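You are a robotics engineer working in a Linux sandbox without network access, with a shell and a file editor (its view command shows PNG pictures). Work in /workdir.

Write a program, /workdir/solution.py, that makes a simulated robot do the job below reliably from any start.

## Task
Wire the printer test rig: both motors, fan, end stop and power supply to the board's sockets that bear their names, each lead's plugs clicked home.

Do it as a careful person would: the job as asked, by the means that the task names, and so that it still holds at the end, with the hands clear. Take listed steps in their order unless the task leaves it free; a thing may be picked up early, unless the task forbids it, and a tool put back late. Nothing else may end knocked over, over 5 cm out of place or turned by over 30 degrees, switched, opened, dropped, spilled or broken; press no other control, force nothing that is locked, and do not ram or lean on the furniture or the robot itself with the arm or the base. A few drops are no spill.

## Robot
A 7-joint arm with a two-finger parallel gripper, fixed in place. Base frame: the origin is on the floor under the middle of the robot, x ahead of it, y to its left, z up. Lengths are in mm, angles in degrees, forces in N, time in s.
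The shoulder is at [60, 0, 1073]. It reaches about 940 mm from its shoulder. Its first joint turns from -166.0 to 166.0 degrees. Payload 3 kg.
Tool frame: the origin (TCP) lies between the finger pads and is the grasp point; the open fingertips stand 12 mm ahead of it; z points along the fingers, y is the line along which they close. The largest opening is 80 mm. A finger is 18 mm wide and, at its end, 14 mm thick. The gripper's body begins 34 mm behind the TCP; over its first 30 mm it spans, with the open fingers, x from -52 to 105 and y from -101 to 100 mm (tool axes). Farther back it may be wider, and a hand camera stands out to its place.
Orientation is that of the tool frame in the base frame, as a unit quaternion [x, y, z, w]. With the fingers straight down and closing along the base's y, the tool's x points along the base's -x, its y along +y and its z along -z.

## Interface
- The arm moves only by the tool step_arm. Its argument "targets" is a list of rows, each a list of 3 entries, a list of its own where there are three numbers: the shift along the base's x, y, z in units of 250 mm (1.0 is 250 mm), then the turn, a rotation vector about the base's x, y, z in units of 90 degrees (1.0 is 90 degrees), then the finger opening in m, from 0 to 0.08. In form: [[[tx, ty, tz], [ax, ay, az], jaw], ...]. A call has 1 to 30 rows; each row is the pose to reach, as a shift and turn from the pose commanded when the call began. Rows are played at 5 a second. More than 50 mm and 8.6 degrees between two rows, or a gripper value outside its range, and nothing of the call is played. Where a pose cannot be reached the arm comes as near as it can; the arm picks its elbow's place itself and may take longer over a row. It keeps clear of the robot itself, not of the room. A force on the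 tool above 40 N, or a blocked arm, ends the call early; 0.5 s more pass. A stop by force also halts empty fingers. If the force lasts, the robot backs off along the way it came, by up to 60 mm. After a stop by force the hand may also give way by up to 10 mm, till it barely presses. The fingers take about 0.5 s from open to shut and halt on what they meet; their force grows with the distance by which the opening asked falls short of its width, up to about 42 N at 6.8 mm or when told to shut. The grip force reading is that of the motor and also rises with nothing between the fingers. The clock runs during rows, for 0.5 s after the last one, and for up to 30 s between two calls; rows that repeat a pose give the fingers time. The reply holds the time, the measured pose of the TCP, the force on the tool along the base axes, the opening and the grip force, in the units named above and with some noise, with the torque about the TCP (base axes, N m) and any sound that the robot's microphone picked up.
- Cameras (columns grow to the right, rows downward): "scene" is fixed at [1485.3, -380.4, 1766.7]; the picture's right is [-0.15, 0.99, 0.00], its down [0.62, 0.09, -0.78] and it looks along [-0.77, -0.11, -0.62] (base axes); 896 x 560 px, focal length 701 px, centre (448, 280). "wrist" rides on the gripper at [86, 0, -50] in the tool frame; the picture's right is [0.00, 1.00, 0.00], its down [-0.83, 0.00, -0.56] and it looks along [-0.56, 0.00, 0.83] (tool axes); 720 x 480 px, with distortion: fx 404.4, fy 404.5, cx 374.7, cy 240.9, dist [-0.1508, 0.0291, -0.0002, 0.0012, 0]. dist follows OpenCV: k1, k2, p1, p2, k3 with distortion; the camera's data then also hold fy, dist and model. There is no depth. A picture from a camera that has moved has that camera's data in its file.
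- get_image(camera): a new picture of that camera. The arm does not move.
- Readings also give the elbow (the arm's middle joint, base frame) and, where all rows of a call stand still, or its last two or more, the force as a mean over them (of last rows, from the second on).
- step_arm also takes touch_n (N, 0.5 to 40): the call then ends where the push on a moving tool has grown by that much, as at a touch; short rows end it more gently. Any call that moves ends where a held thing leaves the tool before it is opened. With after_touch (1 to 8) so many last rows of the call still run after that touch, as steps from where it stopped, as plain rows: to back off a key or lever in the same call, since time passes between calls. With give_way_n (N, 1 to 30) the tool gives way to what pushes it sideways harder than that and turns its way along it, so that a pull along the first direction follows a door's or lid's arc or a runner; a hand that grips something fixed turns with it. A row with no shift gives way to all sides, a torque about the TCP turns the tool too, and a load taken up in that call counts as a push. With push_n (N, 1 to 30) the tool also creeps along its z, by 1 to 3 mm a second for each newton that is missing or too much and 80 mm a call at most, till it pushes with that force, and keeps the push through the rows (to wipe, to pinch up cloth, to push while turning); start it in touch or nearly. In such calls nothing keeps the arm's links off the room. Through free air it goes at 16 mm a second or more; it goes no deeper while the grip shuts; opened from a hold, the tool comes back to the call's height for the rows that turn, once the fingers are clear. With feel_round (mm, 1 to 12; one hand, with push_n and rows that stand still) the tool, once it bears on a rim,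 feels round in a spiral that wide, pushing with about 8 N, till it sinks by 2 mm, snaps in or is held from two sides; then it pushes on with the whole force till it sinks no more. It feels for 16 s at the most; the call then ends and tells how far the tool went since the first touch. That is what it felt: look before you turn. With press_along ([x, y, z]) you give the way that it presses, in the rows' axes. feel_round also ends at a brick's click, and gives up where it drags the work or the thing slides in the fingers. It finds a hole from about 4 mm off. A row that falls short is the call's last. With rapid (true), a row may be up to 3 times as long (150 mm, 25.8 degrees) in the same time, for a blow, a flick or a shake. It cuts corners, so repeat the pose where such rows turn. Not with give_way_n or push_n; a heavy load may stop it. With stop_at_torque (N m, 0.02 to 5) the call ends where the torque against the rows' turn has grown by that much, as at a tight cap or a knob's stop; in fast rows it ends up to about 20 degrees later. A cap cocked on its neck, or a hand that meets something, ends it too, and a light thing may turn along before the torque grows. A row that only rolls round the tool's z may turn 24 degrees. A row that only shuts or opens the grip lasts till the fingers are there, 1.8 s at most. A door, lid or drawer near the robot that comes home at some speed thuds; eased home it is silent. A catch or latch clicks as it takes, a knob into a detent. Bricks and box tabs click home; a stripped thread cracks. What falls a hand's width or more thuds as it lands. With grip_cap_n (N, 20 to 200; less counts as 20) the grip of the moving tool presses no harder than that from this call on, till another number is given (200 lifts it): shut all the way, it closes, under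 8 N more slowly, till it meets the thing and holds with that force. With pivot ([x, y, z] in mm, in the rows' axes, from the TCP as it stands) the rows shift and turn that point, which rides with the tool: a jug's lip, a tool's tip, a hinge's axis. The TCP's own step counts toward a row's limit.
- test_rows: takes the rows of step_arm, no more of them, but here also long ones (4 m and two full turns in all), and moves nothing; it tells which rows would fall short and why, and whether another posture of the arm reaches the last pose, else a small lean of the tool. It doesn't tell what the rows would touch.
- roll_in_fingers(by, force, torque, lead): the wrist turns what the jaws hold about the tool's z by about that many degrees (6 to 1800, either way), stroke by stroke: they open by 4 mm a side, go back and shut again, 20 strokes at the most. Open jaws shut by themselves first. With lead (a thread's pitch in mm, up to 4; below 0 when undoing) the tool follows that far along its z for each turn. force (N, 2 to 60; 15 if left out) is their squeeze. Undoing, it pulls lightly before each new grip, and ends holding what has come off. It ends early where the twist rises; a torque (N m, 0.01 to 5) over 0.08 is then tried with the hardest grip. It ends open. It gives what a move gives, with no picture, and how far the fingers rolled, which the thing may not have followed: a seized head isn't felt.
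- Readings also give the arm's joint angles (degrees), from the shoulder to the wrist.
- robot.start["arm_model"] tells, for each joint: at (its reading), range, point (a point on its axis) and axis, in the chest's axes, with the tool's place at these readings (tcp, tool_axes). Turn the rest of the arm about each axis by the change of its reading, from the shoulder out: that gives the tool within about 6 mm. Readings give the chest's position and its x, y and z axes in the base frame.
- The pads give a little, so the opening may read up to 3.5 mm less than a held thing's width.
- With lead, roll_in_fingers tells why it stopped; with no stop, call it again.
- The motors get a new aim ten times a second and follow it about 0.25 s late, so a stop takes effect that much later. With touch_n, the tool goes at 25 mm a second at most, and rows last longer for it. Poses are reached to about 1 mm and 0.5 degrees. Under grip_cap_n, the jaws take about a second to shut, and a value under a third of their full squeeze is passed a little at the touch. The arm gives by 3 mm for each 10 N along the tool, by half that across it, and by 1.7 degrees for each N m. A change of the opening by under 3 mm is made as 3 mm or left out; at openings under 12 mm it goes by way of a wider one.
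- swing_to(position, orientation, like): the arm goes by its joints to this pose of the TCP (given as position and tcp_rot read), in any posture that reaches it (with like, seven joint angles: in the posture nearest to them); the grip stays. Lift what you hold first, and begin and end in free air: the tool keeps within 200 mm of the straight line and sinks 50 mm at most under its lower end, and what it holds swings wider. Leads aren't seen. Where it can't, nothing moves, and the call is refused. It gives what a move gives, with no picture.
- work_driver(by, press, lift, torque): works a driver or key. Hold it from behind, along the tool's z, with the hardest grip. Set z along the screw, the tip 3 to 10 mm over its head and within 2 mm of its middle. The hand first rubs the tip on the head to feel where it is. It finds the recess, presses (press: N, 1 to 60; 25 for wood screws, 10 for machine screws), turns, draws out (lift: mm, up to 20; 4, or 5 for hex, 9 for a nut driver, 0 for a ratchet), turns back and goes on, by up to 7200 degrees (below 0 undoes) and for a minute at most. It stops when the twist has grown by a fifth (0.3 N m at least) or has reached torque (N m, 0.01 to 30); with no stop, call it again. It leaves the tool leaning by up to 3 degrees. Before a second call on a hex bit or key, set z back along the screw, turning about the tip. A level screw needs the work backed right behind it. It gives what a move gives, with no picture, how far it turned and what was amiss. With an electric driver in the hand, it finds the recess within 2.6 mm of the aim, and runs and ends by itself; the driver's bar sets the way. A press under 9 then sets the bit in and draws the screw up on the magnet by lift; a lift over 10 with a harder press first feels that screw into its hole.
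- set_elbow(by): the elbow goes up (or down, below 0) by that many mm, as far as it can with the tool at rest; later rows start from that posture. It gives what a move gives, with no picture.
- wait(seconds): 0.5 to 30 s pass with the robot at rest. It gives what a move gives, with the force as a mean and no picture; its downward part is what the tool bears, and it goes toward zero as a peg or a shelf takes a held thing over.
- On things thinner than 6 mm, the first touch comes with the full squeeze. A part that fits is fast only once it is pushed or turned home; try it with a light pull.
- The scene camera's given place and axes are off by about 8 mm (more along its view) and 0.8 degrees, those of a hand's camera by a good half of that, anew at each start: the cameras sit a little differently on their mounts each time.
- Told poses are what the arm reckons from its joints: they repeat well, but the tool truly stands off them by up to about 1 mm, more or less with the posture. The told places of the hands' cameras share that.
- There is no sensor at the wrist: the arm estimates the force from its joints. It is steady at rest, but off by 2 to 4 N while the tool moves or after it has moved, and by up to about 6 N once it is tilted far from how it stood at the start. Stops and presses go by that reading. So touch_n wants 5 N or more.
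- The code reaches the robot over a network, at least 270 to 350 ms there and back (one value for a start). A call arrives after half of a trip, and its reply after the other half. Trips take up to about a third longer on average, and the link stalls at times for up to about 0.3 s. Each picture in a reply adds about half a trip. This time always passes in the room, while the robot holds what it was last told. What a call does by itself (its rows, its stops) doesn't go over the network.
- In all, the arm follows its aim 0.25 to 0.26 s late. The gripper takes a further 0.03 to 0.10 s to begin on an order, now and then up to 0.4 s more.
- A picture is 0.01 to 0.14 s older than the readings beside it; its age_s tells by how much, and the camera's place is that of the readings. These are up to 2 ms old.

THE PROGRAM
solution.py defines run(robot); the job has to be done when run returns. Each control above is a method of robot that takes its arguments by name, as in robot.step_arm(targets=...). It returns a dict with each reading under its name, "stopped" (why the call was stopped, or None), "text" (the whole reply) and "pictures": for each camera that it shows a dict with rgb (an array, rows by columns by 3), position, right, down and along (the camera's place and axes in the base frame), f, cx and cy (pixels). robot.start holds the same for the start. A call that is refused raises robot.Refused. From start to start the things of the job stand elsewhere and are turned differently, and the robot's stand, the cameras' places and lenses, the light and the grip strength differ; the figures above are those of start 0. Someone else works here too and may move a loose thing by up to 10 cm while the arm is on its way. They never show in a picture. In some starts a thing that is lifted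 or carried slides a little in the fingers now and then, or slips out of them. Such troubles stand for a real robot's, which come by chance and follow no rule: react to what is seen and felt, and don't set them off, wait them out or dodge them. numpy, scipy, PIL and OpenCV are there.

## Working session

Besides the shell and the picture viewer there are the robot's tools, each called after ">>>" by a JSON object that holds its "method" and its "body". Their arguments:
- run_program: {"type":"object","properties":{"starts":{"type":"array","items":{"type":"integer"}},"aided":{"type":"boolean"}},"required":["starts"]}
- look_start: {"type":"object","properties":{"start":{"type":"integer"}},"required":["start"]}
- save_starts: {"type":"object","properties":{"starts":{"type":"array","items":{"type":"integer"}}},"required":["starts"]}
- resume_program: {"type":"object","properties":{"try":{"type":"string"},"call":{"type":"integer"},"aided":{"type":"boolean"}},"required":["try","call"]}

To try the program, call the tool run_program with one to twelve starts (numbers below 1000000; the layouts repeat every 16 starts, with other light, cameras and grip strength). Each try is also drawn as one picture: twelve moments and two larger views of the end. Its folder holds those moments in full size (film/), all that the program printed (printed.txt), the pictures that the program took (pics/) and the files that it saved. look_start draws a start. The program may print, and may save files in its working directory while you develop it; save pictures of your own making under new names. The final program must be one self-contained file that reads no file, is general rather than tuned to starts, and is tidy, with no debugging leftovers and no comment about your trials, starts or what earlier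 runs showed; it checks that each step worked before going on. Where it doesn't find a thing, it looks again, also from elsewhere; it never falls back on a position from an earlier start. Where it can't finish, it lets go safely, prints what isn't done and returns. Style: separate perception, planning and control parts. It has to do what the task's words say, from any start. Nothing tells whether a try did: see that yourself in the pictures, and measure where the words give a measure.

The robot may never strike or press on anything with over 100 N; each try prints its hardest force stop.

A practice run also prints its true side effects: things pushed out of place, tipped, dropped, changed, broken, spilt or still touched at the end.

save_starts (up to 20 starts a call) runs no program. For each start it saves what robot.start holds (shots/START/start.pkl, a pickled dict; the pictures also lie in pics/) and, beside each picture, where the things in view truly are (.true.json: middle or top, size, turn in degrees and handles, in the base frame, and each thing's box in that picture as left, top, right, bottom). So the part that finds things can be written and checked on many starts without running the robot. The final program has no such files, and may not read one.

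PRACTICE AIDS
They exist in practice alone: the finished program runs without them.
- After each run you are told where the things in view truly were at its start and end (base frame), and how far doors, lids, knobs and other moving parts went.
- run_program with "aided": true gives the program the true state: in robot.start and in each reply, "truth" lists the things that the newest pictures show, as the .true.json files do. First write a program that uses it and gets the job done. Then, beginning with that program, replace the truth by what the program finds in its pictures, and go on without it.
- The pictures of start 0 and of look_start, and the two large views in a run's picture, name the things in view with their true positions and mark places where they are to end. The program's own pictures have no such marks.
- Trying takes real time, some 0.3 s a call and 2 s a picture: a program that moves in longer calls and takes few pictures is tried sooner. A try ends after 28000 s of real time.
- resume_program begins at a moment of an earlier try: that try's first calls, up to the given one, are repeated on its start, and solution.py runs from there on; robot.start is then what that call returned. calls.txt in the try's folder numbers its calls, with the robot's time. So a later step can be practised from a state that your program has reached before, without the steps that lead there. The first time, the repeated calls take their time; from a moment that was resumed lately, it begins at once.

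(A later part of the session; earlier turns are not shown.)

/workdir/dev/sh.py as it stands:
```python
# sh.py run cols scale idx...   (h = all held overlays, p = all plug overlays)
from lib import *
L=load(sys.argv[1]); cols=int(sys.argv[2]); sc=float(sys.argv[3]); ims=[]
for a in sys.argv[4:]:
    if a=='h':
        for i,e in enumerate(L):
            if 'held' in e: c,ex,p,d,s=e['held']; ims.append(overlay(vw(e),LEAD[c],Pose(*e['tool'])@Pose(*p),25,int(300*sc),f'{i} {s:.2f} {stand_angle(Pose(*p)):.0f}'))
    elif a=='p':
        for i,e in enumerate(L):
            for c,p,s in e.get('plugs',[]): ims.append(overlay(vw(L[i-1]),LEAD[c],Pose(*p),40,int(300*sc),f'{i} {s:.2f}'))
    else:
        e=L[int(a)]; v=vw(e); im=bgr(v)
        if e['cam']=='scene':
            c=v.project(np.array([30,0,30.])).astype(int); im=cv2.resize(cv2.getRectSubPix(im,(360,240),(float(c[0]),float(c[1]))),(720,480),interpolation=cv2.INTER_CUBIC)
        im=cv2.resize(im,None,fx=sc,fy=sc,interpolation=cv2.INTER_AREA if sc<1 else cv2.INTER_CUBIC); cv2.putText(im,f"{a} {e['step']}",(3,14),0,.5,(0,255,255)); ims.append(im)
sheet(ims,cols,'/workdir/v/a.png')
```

>>> {"method": "run_program", "body": {"starts": [400,401,402,403,404,405,406,407], "aided": true}}

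```text
start 400: the program ran to its end; ended at 1815 s after 923 calls; force stops 0; side effects: none; picture: runs/067_start400/film.png
truly, at the start (base frame, mm): green motor lead middle [735.0, -179.0, 884.0]; green plug middle [744.0, -102.0, 885.0], turned -169.0 degrees; green plug middle [697.0, -113.0, 885.0], turned -169.0 degrees; red fan lead middle [728.0, -249.0, 883.0]; red plug middle [679.0, -190.0, 886.0], turned -121.0 degrees; red plug middle [655.0, -231.0, 885.0], turned -124.0 degrees; yellow power lead middle [422.0, -678.0, 883.0]; yellow plug middle [401.0, -604.0, 885.0], turned -146.0 degrees; yellow plug middle [361.0, -631.0, 885.0], turned -146.0 degrees; white switch lead middle [316.0, -638.0, 883.0]; white plug middle [259.0, -582.0, 885.0], turned -106.0 degrees; white plug middle [246.0, -628.0, 885.0], turned -106.0 degrees; blue motor lead middle [208.0, -751.0, 883.0]; blue plug middle [192.0, -676.0, 885.0], turned -150.0 degrees; blue plug middle [151.0, -700.0, 885.0], turned -150.0 degrees
truly, at the end (base frame, mm): green motor lead middle [544.0, -413.0, 965.0]; green plug middle [532.0, -452.0, 950.0], turned -135.0 degrees; green plug middle [524.0, -343.0, 915.0], turned 45.0 degrees; red fan lead middle [499.0, -421.0, 946.0]; red plug middle [502.0, -366.0, 915.0], turned -135.0 degrees; red plug middle [472.0, -484.0, 914.0], turned -134.0 degrees; yellow power lead middle [560.0, -292.0, 970.0]; yellow plug middle [548.0, -320.0, 915.0], turned -135.0 degrees; yellow plug middle [607.0, -285.0, 940.0], turned 45.0 degrees; white switch lead middle [459.0, -458.0, 965.0]; white plug middle [477.0, -390.0, 915.0], turned -135.0 degrees; white plug middle [411.0, -457.0, 914.0], turned -135.0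 degrees; blue motor lead middle [521.0, -414.0, 957.0]; blue plug middle [588.0, -396.0, 950.0], turned -135.0 degrees; blue plug middle [454.0, -413.0, 915.0], turned 46.0 degrees; frame corner screw middle [560.0, -600.0, 902.0], turned to 0.0 degrees (shut 0.0, open 1440.0)
truly, parts that move: frame corner screw turns from 0 (shut) to 1440 (open) degrees: 0 at the start, 0 to 0 on the way, 0 at the end
                                                                                                                                                                                                                                                                                                                                                                                                                                                                                                                                                                                                                                                                                                                                                                                                                                                                                                                                                                                                                                                                                                                                                                                                                                                                                                                                                                                                                                                                                                                                                                                                                                                                                                                                                                                                                                                                                                                                                                                                                                                                  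                                                                                                                                                                                                                                                                                                                                                                                                                                                                                                                                .

start 401: the program ran to its end; ended at 1294 s after 657 calls; force stops 1, the hardest at 40 N; side effects: none; picture: runs/067_start401/film.png
truly, at the start (base frame, mm): green motor lead middle [880.0, 287.0, 883.0]; green plug middle [817.0, 332.0, 885.0], turned -108.0 degrees; green plug middle [803.0, 286.0, 885.0], turned -108.0 degrees; red fan lead middle [808.0, 249.0, 883.0]; red plug middle [737.0, 283.0, 885.0], turned -93.0 degrees; red plug middle [734.0, 235.0, 885.0], turned -93.0 degrees; yellow power lead middle [745.0, -272.0, 883.0]; yellow plug middle [690.0, -255.0, 885.0], turned -116.0 degrees; yellow plug middle [669.0, -298.0, 885.0], turned -116.0 degrees; white switch lead middle [845.0, -304.0, 883.0]; white plug middle [770.0, -289.0, 885.0], turned -84.0 degrees; white plug middle [775.0, -336.0, 885.0], turned -84.0 degrees; blue motor lead middle [745.0, -406.0, 883.0]; blue plug middle [669.0, -415.0, 885.0], turned -65.0 degrees; blue plug middle [689.0, -459.0, 885.0], turned -65.0 degrees
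truly, at the end (base frame, mm): green motor lead middle [783.0, -4.0, 948.0]; green plug middle [795.0, -43.0, 950.0], turned -89.0 degrees; green plug middle [714.0, 28.0, 915.0], turned -90.0 degrees; red fan lead middle [767.0, -43.0, 953.0]; red plug middle [775.0, -109.0, 914.0], turned -90.0 degrees; red plug middle [714.0, -4.0, 915.0], turned -91.0 degrees; yellow power lead middle [749.0, 93.0, 952.0]; yellow plug middle [713.0, 62.0, 915.0], turned -90.0 degrees; yellow plug middle [732.0, 128.0, 940.0], turned 90.0 degrees; white switch lead middle [727.0, -91.0, 980.0]; white plug middle [713.0, -38.0, 915.0], turned -90.0 degrees; white plug middle [712.0, -133.0, 914.0], turned 90.0 degrees; blue motor lead middle [758.0, -21.0, 958.0]; blue plug middle [796.0, 37.0, 950.0], turned -90.0 degrees; blue plug middle [713.0, -72.0, 915.0], turned 90.0 degrees; frame corner screw middle [920.0, -128.0, 902.0], turned to 0.0 degrees (shut 0.0, open 1440.0)
truly, parts that move: frame corner screw turns from 0 (shut) to 1440 (open) degrees: 0 at the start, 0 to 0 on the way, 0 at the end
                                                                                                                                                                                                                                                                                                                                                                                                                                                                                                                                                                                                                                                                                                                                                                                                                                                                                                                                                                                                                                                                                                                                                                                                                                                                                                                                  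                                                                                                                                                                                                                                                                                                                                                                                                                                                                                                                                                                                                                                                                                                                                                                                                                                                                                                                                                                                                                                                                                                                                                                                                                                                                .

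start 402: the program ran to its end; ended at 1326 s after 685 calls; force stops 0; side effects: none; picture: runs/067_start402/film.png
truly, at the start (base frame, mm): green motor lead middle [703.0, 289.0, 883.0]; green plug middle [645.0, 339.0, 885.0], turned -113.0 degrees; green plug middle [626.0, 295.0, 885.0], turned -113.0 degrees; red fan lead middle [780.0, 237.0, 883.0]; red plug middle [714.0, 276.0, 886.0], turned -103.0 degrees; red plug middle [704.0, 228.0, 885.0], turned -102.0 degrees; yellow power lead middle [755.0, -280.0, 884.0]; yellow plug middle [686.0, -241.0, 885.0], turned -104.0 degrees; yellow plug middle [680.0, -293.0, 886.0], turned -101.0 degrees; white switch lead middle [718.0, -339.0, 883.0]; white plug middle [641.0, -335.0, 885.0], turned -76.0 degrees; white plug middle [653.0, -381.0, 885.0], turned -76.0 degrees; blue motor lead middle [729.0, -425.0, 883.0]; blue plug middle [652.0, -421.0, 885.0], turned -75.0 degrees; blue plug middle [665.0, -467.0, 885.0], turned -75.0 degrees
truly, at the end (base frame, mm): green motor lead middle [680.0, -12.0, 941.0]; green plug middle [696.0, -43.0, 949.0], turned -90.0 degrees; green plug middle [613.0, 27.0, 915.0], turned -90.0 degrees; red fan lead middle [660.0, -52.0, 939.0]; red plug middle [613.0, -5.0, 915.0], turned -91.0 degrees; red plug middle [676.0, -109.0, 914.0], turned 90.0 degrees; yellow power lead middle [602.0, 91.0, 969.0]; yellow plug middle [613.0, 61.0, 914.0], turned -90.0 degrees; yellow plug middle [631.0, 128.0, 940.0], turned 90.0 degrees; white switch lead middle [638.0, -75.0, 939.0]; white plug middle [614.0, -38.0, 915.0], turned -90.0 degrees; white plug middle [612.0, -134.0, 914.0], turned 91.0 degrees; blue motor lead middle [663.0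, -22.0, 952.0]; blue plug middle [696.0, 37.0, 950.0], turned -91.0 degrees; blue plug middle [613.0, -70.0, 915.0], turned 91.0 degrees; frame corner screw middle [820.0, -128.0, 902.0], turned to 0.0 degrees (shut 0.0, open 1440.0)
truly, parts that move: frame corner screw turns from 0 (shut) to 1440 (open) degrees: 0 at the start, 0 to 0 on the way, 0 at the end; spares case latch slides from 0 (shut) to 26 (open) mm: 0 at the start, 0 to 0 on the way, 0 at the end
                                                                                                                                                                                                                                                                                                                                                                                                                                                                                                                                                                                                                                                                                                                                                                                                                                                                                                                                                                                                                                                                                                                                                                                                                                                                                                                                                                                                                                                                                                                                                                                                                                                                                                                                                                                                                                                                                                                                                                                                     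                                                                                                                                                                                                                                                                                                                                                                                                                                                                                                                                                                                             .

start 403: the program ran to its end; ended at 2488 s after 1426 calls; force stops 0; side effects: rig yellow lead a on the floor; rig yellow lead b on the floor; picture: runs/067_start403/film.png
truly, at the start (base frame, mm): green motor lead middle [831.0, 220.0, 883.0]; green plug middle [758.0, 245.0, 885.0], turned -91.0 degrees; green plug middle [757.0, 197.0, 885.0], turned -91.0 degrees; red fan lead middle [720.0, 156.0, 883.0]; red plug middle [646.0, 174.0, 885.0], turned -85.0 degrees; red plug middle [650.0, 126.0, 885.0], turned -85.0 degrees; yellow power lead middle [747.0, -349.0, 883.0]; yellow plug middle [676.0, -318.0, 885.0], turned -97.0 degrees; yellow plug middle [673.0, -366.0, 885.0], turned -96.0 degrees; white switch lead middle [805.0, -394.0, 884.0]; white plug middle [728.0, -386.0, 886.0], turned -78.0 degrees; white plug middle [739.0, -434.0, 885.0], turned -76.0 degrees; blue motor lead middle [689.0, -555.0, 883.0]; blue plug middle [616.0, -533.0, 885.0], turned -89.0 degrees; blue plug middle [617.0, -581.0, 885.0], turned -89.0 degrees
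truly, at the end (base frame, mm): green plug middle [663.0, -73.0, 915.0], turned -89.0 degrees; red fan lead middle [717.0, -143.0, 948.0]; red plug middle [663.0, -104.0, 915.0], turned -91.0 degrees; yellow power lead middle [490.0, 192.0, 12.0]; yellow plug middle [413.0, 183.0, 8.0], turned -172.0 degrees; yellow plug middle [527.0, 235.0, 8.0], turned -105.0 degrees; white plug middle [664.0, -138.0, 915.0], turned -90.0 degrees; blue motor lead middle [703.0, -119.0, 949.0]; blue plug middle [663.0, -172.0, 915.0], turned -91.0 degrees; frame corner screw middle [870.0, -228.0, 902.0], turned to 0.0 degrees (shut 0.0, open 1440.0); frame corner middle [901.0, -250.0, 889.0], turned -90.0 degrees; steel parts dish middle [985.0, -635.0, 901.0], turned -90.0 degrees; orange test cube middle [1075.0, -515.0, 890.0], turned -40.0 degrees; blue test cube middle [1072.0, -602.0, 890.0], turned -90.0 degrees; spares case latch middle [906.0, -830.0, 965.0], slid to 0.0 (shut 0.0, open 26.0); white test cube middle [1088.0, -560.0, 890.0], turned -65.0 degrees
truly, parts that move: frame corner screw turns from 0 (shut) to 1440 (open) degrees: 0 at the start, 0 to 0 on the way, 0 at the end; spares case latch slides from 0 (shut) to 26 (open) mm: 0 at the start, 0 to 0 on the way, 0 at the end
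                                                                                                                                                                                                                                                                                                                                                                                                                                                                                                                                                                                                                                                                                                                                                                                                                                                                                                                                                                                                                                                                                                                                                                                                                                                                                                                                                                                                                                                                                                                                                                                                                                                                                                                                                                                                                                                                                                                                                                                                                                                                                                                                                                                                                                                                                                                                                                                                                                                                                                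                                                                                                  .

start 404: the program ran to its end; ended at 1060 s after 561 calls; force stops 0; side effects: none; picture: runs/067_start404/film.png
truly, at the start (base frame, mm): green motor lead middle [614.0, 295.0, 883.0]; green plug middle [559.0, 349.0, 885.0], turned -117.0 degrees; green plug middle [538.0, 307.0, 885.0], turned -117.0 degrees; red fan lead middle [613.0, 216.0, 883.0]; red plug middle [547.0, 255.0, 885.0], turned -103.0 degrees; red plug middle [536.0, 208.0, 885.0], turned -103.0 degrees; yellow power lead middle [556.0, -276.0, 883.0]; yellow plug middle [481.0, -259.0, 885.0], turned -85.0 degrees; yellow plug middle [485.0, -306.0, 885.0], turned -85.0 degrees; white switch lead middle [629.0, -308.0, 883.0]; white plug middle [553.0, -319.0, 885.0], turned -64.0 degrees; white plug middle [573.0, -362.0, 885.0], turned -64.0 degrees; blue motor lead middle [630.0, -462.0, 883.0]; blue plug middle [570.0, -415.0, 885.0], turned -110.0 degrees; blue plug middle [553.0, -460.0, 885.0], turned -110.0 degrees; glass wash jar middle [740.0, 20.0, 925.0], turned -90.0 degrees
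truly, at the end (base frame, mm): green motor lead middle [581.0, -1.0, 947.0]; green plug middle [596.0, -43.0, 950.0], turned -90.0 degrees; green plug middle [513.0, 28.0, 915.0], turned -91.0 degrees; red fan lead middle [567.0, -45.0, 954.0]; red plug middle [576.0, -109.0, 914.0], turned -89.0 degrees; red plug middle [513.0, -5.0, 915.0], turned -91.0 degrees; yellow power lead middle [514.0, 88.0, 976.0]; yellow plug middle [513.0, 61.0, 916.0], turned -90.0 degrees; yellow plug middle [534.0, 128.0, 941.0], turned 90.0 degrees; white switch lead middle [529.0, -80.0, 983.0]; white plug middle [513.0, -38.0, 915.0], turned -90.0 degrees; white plug middle [512.0, -132.0, 914.0], turned -90.0 degrees; blue motor lead middle [563.0, -21.0, 956.0]; blue plug middle [596.0, 37.0, 950.0], turned -91.0 degrees; blue plug middle [513.0, -73.0, 915.0], turned 90.0 degrees; frame corner screw middle [720.0, -128.0, 902.0], turned to 0.0 degrees (shut 0.0, open 1440.0)
truly, parts that move: frame corner screw turns from 0 (shut) to 1440 (open) degrees: 0 at the start, 0 to 0 on the way, 0 at the end
                                                                                                                                                                                                                                                                                                                                                                                                                                                                                                                                                                                                                                                                                                                                                                                                                                                                                                                                                                                                                                                                                                                                                                                                                                                                                                                                 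                                                                                                                                                                                                                                                                                                                                                                                                                                                                                                                                                                                                                                                                                                                                                                                                                                                                                                                                                                                                                                                                                                                                                                                                                                                                 .

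start 405: the program ran to its end; ended at 1023 s after 571 calls; force stops 0; side effects: none; picture: runs/067_start405/film.png
truly, at the start (base frame, mm): green motor lead middle [585.0, 229.0, 883.0]; green plug middle [513.0, 255.0, 885.0], turned -92.0 degrees; green plug middle [511.0, 208.0, 885.0], turned -92.0 degrees; red fan lead middle [559.0, 139.0, 883.0]; red plug middle [489.0, 170.0, 885.0], turned -95.0 degrees; red plug middle [484.0, 122.0, 885.0], turned -95.0 degrees; yellow power lead middle [543.0, -319.0, 883.0]; yellow plug middle [468.0, -337.0, 885.0], turned -58.0 degrees; yellow plug middle [494.0, -378.0, 885.0], turned -58.0 degrees; white switch lead middle [655.0, -448.0, 883.0]; white plug middle [604.0, -391.0, 885.0], turned -120.0 degrees; white plug middle [580.0, -432.0, 885.0], turned -120.0 degrees; blue motor lead middle [698.0, -512.0, 883.0]; blue plug middle [621.0, -525.0, 885.0], turned -64.0 degrees; blue plug middle [642.0, -560.0, 885.0], turned -68.0 degrees; frame corner screw middle [720.0, -228.0, 902.0], turned to 0.0 degrees (shut 0.0, open 1440.0)
truly, at the end (base frame, mm): green motor lead middle [581.0, -110.0, 943.0]; green plug middle [596.0, -143.0, 950.0], turned -90.0 degrees; green plug middle [513.0, -73.0, 915.0], turned -91.0 degrees; red fan lead middle [565.0, -141.0, 957.0]; red plug middle [576.0, -209.0, 914.0], turned -90.0 degrees; red plug middle [513.0, -104.0, 915.0], turned -91.0 degrees; yellow power lead middle [515.0, -19.0, 975.0]; yellow plug middle [514.0, -39.0, 915.0], turned -90.0 degrees; yellow plug middle [532.0, 28.0, 940.0], turned 90.0 degrees; white switch lead middle [535.0, -191.0, 977.0]; white plug middle [513.0, -138.0, 915.0], turned -90.0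 degrees; white plug middle [513.0, -233.0, 914.0], turned 89.0 degrees; blue motor lead middle [566.0, -127.0, 963.0]; blue plug middle [596.0, -63.0, 950.0], turned -90.0 degrees; blue plug middle [513.0, -172.0, 915.0], turned 90.0 degrees; frame corner screw middle [720.0, -228.0, 902.0], turned to 0.0 degrees (shut 0.0, open 1440.0)
truly, parts that move: frame corner screw turns from 0 (shut) to 1440 (open) degrees: 0 at the start, 0 to 0 on the way, 0 at the end
                                                                                                                                                                                                                                                                                                                                                                                                                                                                                                                                                                                                                                                                                                                                                                                                                                                                                                                                                                                                                                                                                                                                                                                                                                                                                                                                                                                                                                                                                                                                                                                                                                                                                                                                                                                                                                                                                                                                                                                                     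                                                                                                                                                                                                                                                                                                                                                                                                                                                                                                                                                                                             .

start 406: the program ran to its end; ended at 999 s after 531 calls; force stops 0; side effects: none; picture: runs/067_start406/film.png
truly, at the start (base frame, mm): green motor lead middle [641.0, 248.0, 883.0]; green plug middle [568.0, 272.0, 885.0], turned -90.0 degrees; green plug middle [568.0, 224.0, 885.0], turned -90.0 degrees; red fan lead middle [795.0, 140.0, 882.0]; red plug middle [727.0, 163.0, 885.0], turned -86.0 degrees; red plug middle [731.0, 115.0, 885.0], turned -86.0 degrees; yellow power lead middle [789.0, -379.0, 883.0]; yellow plug middle [733.0, -326.0, 885.0], turned -115.0 degrees; yellow plug middle [712.0, -370.0, 885.0], turned -115.0 degrees; white switch lead middle [679.0, -442.0, 883.0]; white plug middle [604.0, -427.0, 885.0], turned -83.0 degrees; white plug middle [609.0, -475.0, 885.0], turned -83.0 degrees; blue motor lead middle [753.0, -484.0, 883.0]; blue plug middle [676.0, -488.0, 885.0], turned -68.0 degrees; blue plug middle [694.0, -533.0, 885.0], turned -69.0 degrees
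truly, at the end (base frame, mm): green motor lead middle [680.0, -108.0, 945.0]; green plug middle [696.0, -143.0, 950.0], turned -90.0 degrees; green plug middle [613.0, -73.0, 915.0], turned -91.0 degrees; red fan lead middle [669.0, -157.0, 952.0]; red plug middle [675.0, -209.0, 914.0], turned -90.0 degrees; red plug middle [613.0, -104.0, 915.0], turned -91.0 degrees; yellow power lead middle [604.0, -6.0, 973.0]; yellow plug middle [613.0, -39.0, 915.0], turned -90.0 degrees; yellow plug middle [632.0, 28.0, 940.0], turned 90.0 degrees; white switch lead middle [654.0, -197.0, 957.0]; white plug middle [614.0, -138.0, 915.0], turned -90.0 degrees; white plug middle [613.0, -233.0, 914.0], turned -90.0 degrees; blue motor lead middle [663.0, -122.0, 957.0]; blue plug middle [696.0, -63.0, 950.0], turned -91.0 degrees; blue plug middle [613.0, -171.0, 915.0], turned 90.0 degrees; frame corner screw middle [820.0, -228.0, 902.0], turned to 0.0 degrees (shut 0.0, open 1440.0)
truly, parts that move: frame corner screw turns from 0 (shut) to 1440 (open) degrees: 0 at the start, 0 to 0 on the way, 0 at the end
                                                                                                                                                                                                                                                                                                                                                                                                                                                                                                                                                                                                                                                                                                                                                                                                                                                                                                                                                                                                                                                                                                                                                                                                                                                                                                                     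                                                                                                                                                                                                                                                                                                                                                                                                                                                                                                                                                                                                                                                                                                                                                                                                                                                                                                                                                                                                                                                                                                                                                                                                                                                                             .

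start 407: the program ran to its end; ended at 1091 s after 576 calls; force stops 0; side effects: none; picture: runs/067_start407/film.png
truly, at the start (base frame, mm): green motor lead middle [779.0, 258.0, 883.0]; green plug middle [723.0, 311.0, 885.0], turned -116.0 degrees; green plug middle [702.0, 268.0, 885.0], turned -116.0 degrees; red fan lead middle [654.0, 221.0, 883.0]; red plug middle [583.0, 251.0, 885.0], turned -95.0 degrees; red plug middle [580.0, 203.0, 885.0], turned -95.0 degrees; yellow power lead middle [749.0, -300.0, 883.0]; yellow plug middle [673.0, -292.0, 885.0], turned -78.0 degrees; yellow plug middle [683.0, -339.0, 885.0], turned -78.0 degrees; white switch lead middle [660.0, -448.0, 883.0]; white plug middle [597.0, -405.0, 885.0], turned -108.0 degrees; white plug middle [584.0, -450.0, 885.0], turned -105.0 degrees; blue motor lead middle [686.0, -512.0, 883.0]; blue plug middle [612.0, -509.0, 885.0], turned -74.0 degrees; blue plug middle [619.0, -548.0, 885.0], turned -78.0 degrees; wire brush middle [840.0, 190.0, 900.0], turned -87.0 degrees
truly, at the end (base frame, mm): green motor lead middle [681.0, -53.0, 947.0]; green plug middle [696.0, -93.0, 950.0], turned -90.0 degrees; green plug middle [613.0, -22.0, 915.0], turned -91.0 degrees; red fan lead middle [665.0, -93.0, 953.0]; red plug middle [675.0, -159.0, 914.0], turned -90.0 degrees; red plug middle [613.0, -55.0, 915.0], turned -91.0 degrees; yellow power lead middle [608.0, 46.0, 973.0]; yellow plug middle [613.0, 11.0, 915.0], turned -90.0 degrees; yellow plug middle [633.0, 77.0, 941.0], turned 90.0 degrees; white switch lead middle [635.0, -121.0, 935.0]; white plug middle [614.0, -88.0, 915.0], turned -90.0 degrees; white plug middle [612.0, -183.0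, 914.0], turned 91.0 degrees; blue motor lead middle [665.0, -71.0, 957.0]; blue plug middle [696.0, -13.0, 950.0], turned -90.0 degrees; blue plug middle [613.0, -122.0, 915.0], turned 90.0 degrees; frame corner screw middle [820.0, -178.0, 902.0], turned to 0.0 degrees (shut 0.0, open 1440.0)
truly, parts that move: frame corner screw turns from 0 (shut) to 1440 (open) degrees: 0 at the start, 0 to 0 on the way, 0 at the end
                                                                                                                                                                                                                                                                                                                                                                                                                                                                                                                                                                                                                                                                                                                                                                                                                                                                                                                                                                                                                                                                                                                                                                                                                                                                                                                                                                                                                                                                                                                                                                                                                                                                                                                                                                                                                                                                                                                                                                                                                                                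                                                                                                                                                                                                                                                                                                                                                                                                                                                                                                                                                  .
```

```bash
cd /workdir; cat dev/sb.sh; dev/sb.sh 67 14
```

```text
#!/bin/bash
# sb.sh RUN : setbacks and stops of all starts
for d in /workdir/runs/$(printf %03d $1)_start*; do echo "== $(basename $d) stand_ups $(grep -c stand_up $d/printed.txt) inserts $(grep -c '] insert' $d/printed.txt) t $(tail -1 $d/calls.log | awk '{for(i=1;i<=NF;i++) if($i ~ /^[0-9]+\.[0-9]$/){print $i; exit}}')"
awk '/^\[[0-9]+\|/{step=$0} /lead:|^Not|^All|^Stop|^The|Error|Enough$|stopped|SHORT|pop|thud|state|REFUSED|crossing/{if(step!=last){print step; last=step} print "    " $0}' $d/printed.txt | sed -E 's/ +/ /g; s/\[ /[/g; s/ \]/]/g; s/stopped in row ([0-9]+): (.{25}).*/STOP\1 \2/' | cut -c1-120 | head -${2:-30}; done
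== 067_start400 stand_ups 17 inserts 14 t 1814.0
[10|17] pick green board Y MOTOR
 crossing 82 [40. 263. 2.5]
 crossing 165 [52.9 259.9 2.5]
[231|438] stand_up red board FAN
 fan lead: the plug can not go in as it is held
[268|516] stand_up red board FAN
 fan lead: its other plug does not hang free
[306|596] stand_up red board FAN
 fan lead: its other plug does not hang free
[345|678] pick red board FAN
 fan lead: the plug has moved
[398|789] insert red board FAN
 [402] [1.3 9.2 56.1] F [-1.7 -1. -0.2] w 10.0 37.0 pop
[417|824] shed red 
== 067_start401 stand_ups 14 inserts 13 t 1293.0
[90|173] insert green Y MOTOR
 [105] [73.9 -39.5 75.1] F [-0.1 -0.3 1.7] w 15.1 34.8 STOP4 the force on the tool pas
[571|1128] insert yellow POWER SUPPLY
 power lead: the plug did not click home
[649|1285] check yellow 
 All ten plugs have clicked home.
== 067_start402 stand_ups 11 inserts 10 t 1325.6
[212|394] pick red board FAN
 [252] [100.9 246.8 30.4] F [0.4 0.8 2.1] w 31.0 0.7 STOP4 the force on the tool cha
 fan lead: something is in the way of the fingers
[256|474] pick red board FAN
 [266] [97.3 250.7 28.3] F [0.9 1.7 1.2] w 31.0 0.0 STOP4 the force on the tool cha
 fan lead: something is in the way of the fingers
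[270|506] pick red board FAN
 fan lead: the fingers did not close squarely on the plug
[314|612] pick red board FAN
 [324] [-6.7 259.4 20.3] F [1.7 0.8 2.2] w 23.2 0.2 STOP7 the force on the tool cha
 fan lead: something is in the way of the fingers
[328|640] pick red board FAN
 [338] [-10.7 258.5 19.7] F [0.7 1.4 2.4] w 22.9 0.0 STOP6 the force on the tool cha
 fan lead: something is in the way of the fingers
== 067_start403 stand_ups 16 inserts 13 t 2486.5
[204|389] insert blue board X MOTOR
 [209] [0.2 -77.6 46.6] F [0.8 1.9 2.] w 0.0 11.7 STOP6 the held thing left the t
 X motor lead: STOP6 the held thing left the t
[435|846] pick white END STOP
 [445] [31.6 -192.7 21.7] F [-0.1 1. 2.1] w 31.0 0.1 STOP5 the force on the tool cha
 end stop lead: something is in the way of the fingers
[557|1083] stand_up yellow POWER SUPPLY
 [567] [54.4 165. 80.9] F [0.6 1.7 0.8] w 0.8 0.0 STOP3 the held thing left the t
 power lead: STOP3 the held thing left the t
[571|1111] pick yellow POWER SUPPLY
 power lead: no plug can be gripped where it lies
[583|1140] unplug yellow board POWER
 [588] [-3.5 67.1 66.9] F [2. -0.2 -0.4] w 15.4 25.8 pop
[658|1272] insert yellow POWER SUPPLY
== 067_start404 stand_ups 11 inserts 11 t 1058.8
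[380|709] pick white END STOP
 end stop lead: the plug has moved
[409|780] stand_up white END STOP
 end stop lead: the plug can not be stood up as it is held
[553|1052] check yellow 
 All ten plugs have clicked home.
== 067_start405 stand_ups 15 inserts 10 t 1022.2
[563|1015] check yellow 
 state Y MOTOR hidden
 All ten plugs have clicked home.
== 067_start406 stand_ups 11 inserts 10 t 998.5
[523|990] check yellow 
 All ten plugs have clicked home.
== 067_start407 stand_ups 11 inserts 11 t 1090.0
[568|1083] check yellow 
 All ten plugs have clicked home.
```

```bash
cd /workdir; sed -n '/^\[5[0-9][0-9]|.*yellow/,$p' runs/067_start403/printed.txt | sed -E 's/ +/ /g' | cut -c1-170 | grep -v "^ *\.$" | head -130
```

```text
[509|993] stand_up yellow board POWER
 wall ([56.0, 164.0, 41.0], 36, 5.2, 16)
 swing 2/3/8/29 2/6/13/30 3/8/17/29 5/9/18/30 12/3/8/21 15/3/7/21 16/3/6/21
 #100 held [-3.3 7.7] 26 sc 0.74@26 0.74@26 w 15 exp [-2. 6.8] 15 true [-2.9 8.8] [27, 15]
 #101 hanging [ 8.5 -2.5 0. ]
[523|1026] insert yellow board POWER
 #102 held [-3.2 7.6] 26 sc 0.81 w 15 exp [-3.3 7.7] 26 true [-4.3 9.3] [27, 25]
 mouth [-0.2 0.1 0. ]
 probes [5.7, 5.8, 6.8] -> [1. 0.] hand [ 0. 26.3 0.3]
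 push 5.9/8 4.6/10 4.1/13 3.5/14 3.5/14 3.3/14 3.3/14 -0.0/9 -0.0/10 True grip 39.7
[542|1058] pick yellow POWER SUPPLY
 posture [-83. 0. 79. 98. 0. 82. -4.] -> [-69. 1. 66. 98. -0. 82. -4.]
 #105 plug [ 79.5 204.4 10.5] dir 110 dip 26 roll 1 sc 0.91 err [0.8 0.1 1.1] 125
 grasp [-69.6 -0. 0. ] [ 80.4 201.9 18.1] open 28 w 16.0 cost 1.5 others 7
 took w 15.2 f 26.8 off [-0.5 -0.4 0.3]
 #107 held [3.1 7.6] 64 sc 0.74 w 15 exp [2.9 8. ] 63 true [2.7 9.5] [118, 62]
[557|1083] stand_up yellow POWER SUPPLY
 wall ([56.0, 164.0, 41.0], 40, 6.0, 12)
 [567] [ 54.4 165. 80.9] F [0.6 1.7 0.8] w 0.8 0.0 stopped in row 3: the held thing left the tool; the commanded pose is 
power lead: stopped in row 3: the held thing left the tool; the commanded pose is now the measured one
[571|1111] pick yellow POWER SUPPLY
 posture [-67. 1. 73. 97. -1. 82. 6.] -> [-42. 0. 48. 98. -0. 82. 5.]
 #110 plug [ 77.8 178.2 10.7] dir -176 dip 18 roll 50 sc 0.88 err [1.5 1.1 0.4] 139
 grasp None
power lead: no plug can be gripped where it lies
[583|1140] unplug yellow board POWER
 took w 15.4 f 25.8 off [-0. -0.6 -0.1]
 [588] [-3.5 67.1 66.9] F [ 2. -0.2 -0.4] w 15.4 25.8 pop
 swing 2/3/8/27 3/6/12/27 5/7/14/27 10/4/9/28 12/3/7/28
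 #111 held [-0.4 7.2] 19 sc 0.76 w 15 exp [-1. 7.9] 17 true [-1.6 9.3] [17, 17]
 #112 hanging [ 0.5 24.1 0. ]
[592|1164] insert yellow board POWER
 #113 held [-0. 7.2] 22 sc 0.68 w 15 exp [-0.4 7.2] 19 true [-1. 9.4] [22, 16]
 mouth [0.6 0. 0. ]
 probes [6.3, 7.1, 6.3] -> [-1. 0.] hand [ 0.1 21.9 -0.4]
 push 6.2/7 5.6/11 4.4/12 4.1/14 4.0/14 3.7/15 0.5/8 0.5/10 True grip 26.2
[610|1195] pick yellow POWER SUPPLY
 #116 plug [ 96.1 115.4 46.9] dir 165 dip -1 roll 1 sc 0.89 err [1. 0.4 1.7] 179
 grasp [-24.8 -0. 0. ] [ 99. 114.6 54. ] open 31 w 16.0 cost 2.4 others 205
 took w 15.2 f 25.6 off [-0.8 0.4 0.8]
 #118 held [2.1 4.9] 105 sc 0.58 w 15 exp [2.1 7.9] 91 true [1. 7.5] [77, 103]
[623|1213] stand_up yellow POWER SUPPLY
 wall ([56.0, 164.0, 41.0], 42, 3.2, 22)
 swing 5/1/1/25 7/2/5/26 8/4/7/26 14/0/2/25 16/1/1/26 19/1/1/25 22/1/2/25
 #119 held [2. 5.1] 105 sc 0.46@40 0.67@105 w 15 exp [-3. 5.4] 19 true [1.7 6.4] [126, 104]
[636|1237] stand_up yellow POWER SUPPLY
 wall ([56.0, 164.0, 41.0], 42, 3.2, 22)
 swing 5/1/3/25 6/3/6/26 7/5/9/26 8/7/13/26 16/0/1/26 19/1/1/26 22/0/2/25
 #120 held [2.1 5. ] 105 sc 0.44@0 0.66@105 w 15 exp [-3.1 5.5] 19 true [1.8 6.2] [127, 103]
[647|1254] stand_up yellow POWER SUPPLY
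 wall ([56.0, 164.0, 41.0], 42, 3.2, 22)
 swing 5/1/2/26 5/4/6/25 7/5/9/25 8/7/13/25 17/-0/0/25 19/0/2/25 22/0/1/26
 #121 held [2. 5.1] 105 sc 0.45@-1 0.75@105 w 15 exp [-3.1 5.5] 19 true [2. 6.1] [127, 103]
[658|1272] insert yellow POWER SUPPLY
power lead: the plug can not go in as it is held
[659|1275] put_down yellow 
[666|1292] pick yellow POWER SUPPLY
 #124 plug [ 55.4 196.3 8.6] dir 23 dip -1 roll 16 sc 0.76 err [-1.9 0. -0.6] 176
 grasp [ 53.1 -20. 0. ] [ 54.7 198. 18.3] open 39 w 16.0 cost 29.1 others 101
power lead: no plug can be gripped where it lies
[677|1322] unplug yellow board POWER
 took w 15.2 f 31.1 off [-0.1 -0.2 1.2]
 [682] [-3.7 66.7 68.5] F [-0.4 0.8 0.2] w 15.2 31.5 pop
 #125 held [0. 7.9] 18 sc 0.63 w 15 exp [-0.8 9.2] 17 true [-0.8 10.1] [19, 15]
 #126 hanging [-12.6 0.7 0. ]
[686|1346] insert yellow board POWER
 #127 held [-0.3 8.3] 15 sc 0.67 w 15 exp [0. 7.9] 18 true [-1.7 9.7] [21, 15]
 mouth [0.4 0. 0. ]
 probes [6.1, 7.2, 5.7] -> [-1. 0.] hand [-0.3 15.3 -0.5]
 push 5.8/7 4.5/10 4.1/12 3.7/14 3.6/14 3.3/13 0.3/10 0.3/10 True grip 31.5
[704|1376] pick yellow POWER SUPPLY
 #130 plug [ 38.8 185.6 10.3] dir 39 dip 6 roll 62 sc 0.86 err [-1.3 -0.9 0.1] 158
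 grasp [ 68.6 -30. 8. ] [ 40.5 189.2 22. ] open 28 w 11.0 cost 36.8 others 108
power lead: no plug can be gripped where it lies
[714|1404] unplug yellow board POWER
 took w 15.2 f 31.5 off [-0.9 -0.2 -0. ]
 [719] [-4.3 66.9 67.5] F [1.5 0.5 1.3] w 15.4 25.9 pop
 #131 held [-1.6 7.9] 25 sc 0.72 w 15 exp [-1.9 8.3] 17 true [-2.1 10. ] [24, 10]
 #132 hanging None
power lead: its other plug does not hang free
[723|1425] put_down yellow 
 #133 hanging None
[733|1448] pick yellow board POWER
 [738] [-74.8 185.9 165.3] F [-0.9 0.1 0.6] w 80.0 0.1 thud, thud
 #136 none; truth [array([-248.8, 287.6, -872.8]), array([-134.2, 339.6, -872.8])]
 #139 none; truth [array([-248.8, 287.6, -872.8]), array([-134.2, 339.6, -872.8])]
 #142 none; truth [array([-248.8, 287.6, -872.8]), array([-134.2, 339.6, -872.8])]
 #145 none; truth [array([-248.8, 287.6, -872.8]), array([-134.2, 339.6, -872.8])]
 #148 none; truth [array([-248.8, 287.6, -872.8]), array([-134.2, 339.6, -872.8])]
 #151 none; truth [array([-248.8, 287.6, -872.8]), array([-134.2, 339.6, -872.8])]
 #154 none; truth [array([-248.8, 287.6, -872.8]), array([-134.2, 339.6, -872.8])]
 #157 none; truth [array([-248.8, 287.6, -872.8]), array([-134.2, 339.6, -872.8])]
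power lead: no loose plug was found
[785|1521] draw_clear yellow 
 #160 none; truth [array([-248.8, 287.6, -872.8]), array([-134.2, 339.6, -872.8])]
[791|1530] pinch_cord yellow 
 #166 none; truth [array([-248.8, 287.6, -872.8]), array([-134.2, 339.6, -872.8])]
 pinch 0 22838 None
power lead: the cord can not be pinched where it lies
[807|1556] pick yellow board POWER
 #169 none; truth [array([-248.8, 287.6, -872.8]), array([-134.2, 339.6, -872.8])]
 #172 none; truth [array([-248.8, 287.6, -872.8]), array([-134.2, 339.6, -872.8])]
 #175 none; truth [array([-248.8, 287.6, -872.8]), array([-134.2, 339.6, -872.8])]
 #178 none; truth [array([-248.8, 287.6, -872.8]), array([-134.2, 339.6, -872.8])]
 [836] [ 67.3 -502.3 175.8] F [ 1.4 -0.2 -0.9] w 80.0 0.0 SHORT 
 #181 none; truth [array([-248.8, 287.6, -872.8]), array([-134.2, 339.6, -872.8])]
 #184 none; truth [array([-248.8, 287.6, -872.8]), array([-134.2, 339.6, -872.8])]
 #187 none; truth [array([-248.8, 287.6, -872.8]), array([-134.2, 339.6, -872.8])]
 #190 none; truth [array([-248.8, 287.6, -872.8]), array([-134.2, 339.6, -872.8])]
power lead: no loose plug was found
[859|1639] draw_clear yellow 
 #193 none; truth [array([-248.8, 287.6, -872.8]), array([-134.2, 339.6, -872.8])]
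[865|1651] pinch_cord yellow 
 #199 none; truth [array([-248.8, 287.6, -872.8]), array([-134.2, 339.6, -872.8])]
 pinch 0 19131 None
power lead: the cord can not be pinched where it lies
[881|1675] pick yellow board POWER
 #202 none; truth [array([-248.8, 287.6, -872.8]), array([-134.2, 339.6, -872.8])]
 #205 none; truth [array([-248.8, 287.6, -872.8]), array([-134.2, 339.6, -872.8])]
 #208 none; truth [array([-248.8, 287.6, -872.8]), array([-134.2, 339.6, -872.8])]
 #211 none; truth [array([-248.8, 287.6, -872.8]), array([-134.2, 339.6, -872.8])]
 #214 none; truth [array([-248.8, 287.6, -872.8]), array([-134.2, 339.6, -872.8])]
 #217 none; truth [array([-248.8, 287.6, -872.8]), array([-134.2, 339.6, -872.8])]
 #220 none; truth [array([-248.8, 287.6, -872.8]), array([-134.2, 339.6, -872.8])]
 #223 none; truth [array([-248.8, 287.6, -872.8]), array([-134.2, 339.6, -872.8])]
power lead: no loose plug was found
[933|1752] draw_clear yellow 
 #226 none; truth [array([-248.8, 287.6, -872.8]), array([-134.2, 339.6, -872.8])]
[939|1760] pinch_cord yellow 
 #232 none; truth [array([-248.8, 287.6, -872.8]), array([-134.2, 339.6, -872.8])]
```

```bash
cd /workdir/dev; python3 sh.py 067.403 3 0.7 128 131 132 133 134 135; grep -n "^7[0-3][0-9] " ../runs/067_start403/calls.log | cut -c1-150
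```

```text
572:700 insert yellow board POWER 1370.9 2  [-2.2 65.6 43.6] [-0.2 11.4 -0.7] F [-0.6  1.2 10.2] 15.2 31.5 [-44.  21.  40. 123. -25.  31.  14.] | 
573:701 insert yellow board POWER 1372.0 1  [-2.2 65.6 43.6] [-0.3 11.4 -0.6] F [4.6 0.2 1.3] 15.2 31.4 [-44.  21.  40. 124. -25.  31.  14.] | 
574:702 insert yellow board POWER 1373.4 2  [-3.1 66.3 43.5] [-0.2 11.4 -0.7] F [2.2 0.3 1.4] 19.2 0.0 [-44.  21.  40. 124. -25.  31.  14.] | 
575:703 insert yellow board POWER 1374.9 3  [-7.4 66.2 68.3] [-0.3 11.4 -0.6] F [0.7 0.9 0. ] 19.2 0.1 [-46.  17.  43. 124. -21.  33.  11.] | 
576:704 insert yellow board POWER 1376.4 3  [ -7.6  66.3 158.4] [-0.3 11.5 -0.6] F [1.3 0.2 1.9] 19.2 0.0 [-50.   7.  48. 121.  -8.  43.   2.] | 
577:705 pick yellow POWER SUPPLY 1379.4 7  [ 10.1 150.3 165.2] [-0.4  0.1  0.1] F [-0.4  0.2 -0.7] 79.6 0.0 [-42.  19.  51. 106. -16.  63.  15.] | 
578:707 pick yellow POWER SUPPLY 1381.4 2  [  9.8 225.  165.6] [-0.3  0.1  0. ] F [0.2 0.5 0.1] 79.6 0.1 [-34.  21.  51. 103. -18.  64.  23.] | 
579:709 pick yellow POWER SUPPLY 1384.1 2  [  9.8 300.  166.4] [-0.3  0.2  0.1] F [-0.5 -0.5  0.5] 79.6 0.1 [-26.  26.  51.  98. -22.  66.  31.] | 
580:711 None 1399.9 1  [  8.9 301.1 166.3] [-0.3  0.1  0.1] F [-1.1  0.7  0.6] 79.6 0.0 [-26.  25.  51.  98. -21.  66.  31.] | 
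581:712 None 1401.2 2  [  9.  301.  166.4] [-0.3  0.1  0.1] F [-1.2  0.6  0.7] 79.6 0.1 [-26.  25.  51.  98. -21.  66.  31.] | 
582:713 None 1402.6 3  [  9.3 300.7 190.9] [-0.3  0.1  0.1] F [-0.6  0.8 -0.3] 79.6 0.0 [-26.  24.  52.  96. -20.  69.  30.] | 
583:714 None 1404.1 3  [  9.2 300.9 280.9] [-0.3  0.  -0.1] F [-0.  -0.2  0.2] 44.8 0.0 [-24.  22.  52.  85. -17.  82.  28.] | 
584:715 unplug yellow board POWER 1408.1 12  [-14.6  66.3  76.6] [-0.  17.2 -0.3] F [2.4 0.7 1.1] 19.6 0.0 [-49.  14.  44. 130. -19.  24.   9.] | 
585:716 unplug yellow board POWER 1411.0 10 8 [-4.6 66.3 42.5] [-0.1 17.1 -0.1] F [1.4 1.1 2. ] 19.6 0.0 [-44.  20.  38. 128. -27.  22.  15.] | 
586:717 unplug yellow board POWER 1412.6 4 8 [-4.2 66.7 42.2] [-0.1 17.1 -0.1] F [1.6 1.9 1.4] 19.6 0.0 [-43.  20.  38. 128. -27.  22.  15.] | 
587:718 unplug yellow board POWER 1414.1 2  [-4.2 65.8 42.6] [-0.  17.  -0.3] F [0.4 0.4 2.1] 15.2 31.5 [-43.  20.  38. 128. -27.  22.  15.] | 
588:719 unplug yellow board POWER 1416.5 5  [-4.3 66.9 67.5] [-0.  17.2 -0.3] F [1.5 0.5 1.3] 15.4 25.9 [-46.  16.  42. 128. -22.  24.  11.] | heard: 
589:721 None 1422.9 18  [ 56.5 141.9 304.4] [ 0.  -0.1  0. ] F [-0.9  0.9  0.1] 15.4 25.9 [-32.  26.  48.  75. -19.  87.  14.] | 
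590:723 None 1424.8 2  [ 56.5 141.3 319.6] [-0.1 -0.1  0. ] F [-0.8  0.3 -0.5] 15.4 25.8 [-31.  26.  48.  72. -19.  90.  13.] | 
591:724 put_down yellow  1428.0 11  [ 92.5 288.5 304.4] [14.6  8.1 -0. ] F [ 0.7 -0.9  1.2] 15.4 25.8 [-17.  34.  50.  66. -28.  82.  13.] | 
592:726 put_down yellow  1434.1 23  [-12.3 260.1  51.9] [ 14.1 -29.9  -0.3] F [-2.1  0.3 -0.9] 15.4 25.9 [-15.  46.  42.  80. -24.  95.  15.] | 
593:727 put_down yellow  1435.2 1  [-12.4 260.5  51.9] [ 14.2 -30.   -0.4] F [-2.6  0.5 -0.8] 15.4 26.0 [-15.  46.  42.  80. -24.  95.  15.] | 
594:728 put_down yellow  1437.3 6 8 [-13.2 260.2  21.7] [ 14.2 -30.   -0.4] F [-3.8  0.3 -1. ] 15.4 25.9 [-16.  49.  43.  81. -26.  92.  16.] | 
595:729 put_down yellow  1438.3 1  [-14.  260.9  21.9] [ 14.2 -30.   -0.4] F [-3.5  0.2 -1.4] 15.4 26.1 [-16.  49.  43.  81. -26.  92.  16.] | 
596:730 put_down yellow  1439.8 2  [-14.  260.9  21.9] [ 14.2 -30.   -0.4] F [-3.6  0.2 -1.3] 31.4 0.0 [-16.  49.  43.  81. -26.  92.  16.] | 
597:731 put_down yellow  1441.3 3  [ -2.3 263.8  42.6] [ 14.2 -30.   -0.3] F [-2.1  0.6 -1. ] 31.4 0.0 [-14.  50.  42.  76. -26.  96.  16.] | 
598:732 put_down yellow  1442.4 1  [ -2.3 263.6  68. ] [ 14.2 -29.8  -0.3] F [-3.   0.1 -1.7] 31.4 0.1 [-14.  48.  43.  75. -25.  98.  15.] | 
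599:733 put_down yellow  1447.5 21  [ -2.3 264.3 137.6] [14.2  0.1 -0.1] F [ 0.1  0.4 -1. ] 80.0 0.0 [-33.  24.  53. 106. -22.  61.  15.] | 
600:734 pick yellow board POWER 1449.9 6  [-75.7 336.5 165.9] [-0.1  0.2 -0.2] F [0.1 1.2 0.1] 80.0 0.0 [-30.  10.  56. 115. -10.  60.  31.] | 
601:736 pick yellow board POWER 1451.8 2  [-75.5 260.  166.3] [ 0.   0.3 -0. ] F [0.8 0.4 1.1] 80.0 0.0 [-37.   2.  54. 120.  -2.  58.  18.] | 
602:738 pick yellow board POWER 1454.4 2  [-74.8 185.9 165.3] [-0.1  0.2 -0.2] F [-0.9  0.1  0.6] 80.0 0.1 [-40.  -2.  49. 124.   1.  57.   8.] | hear
```

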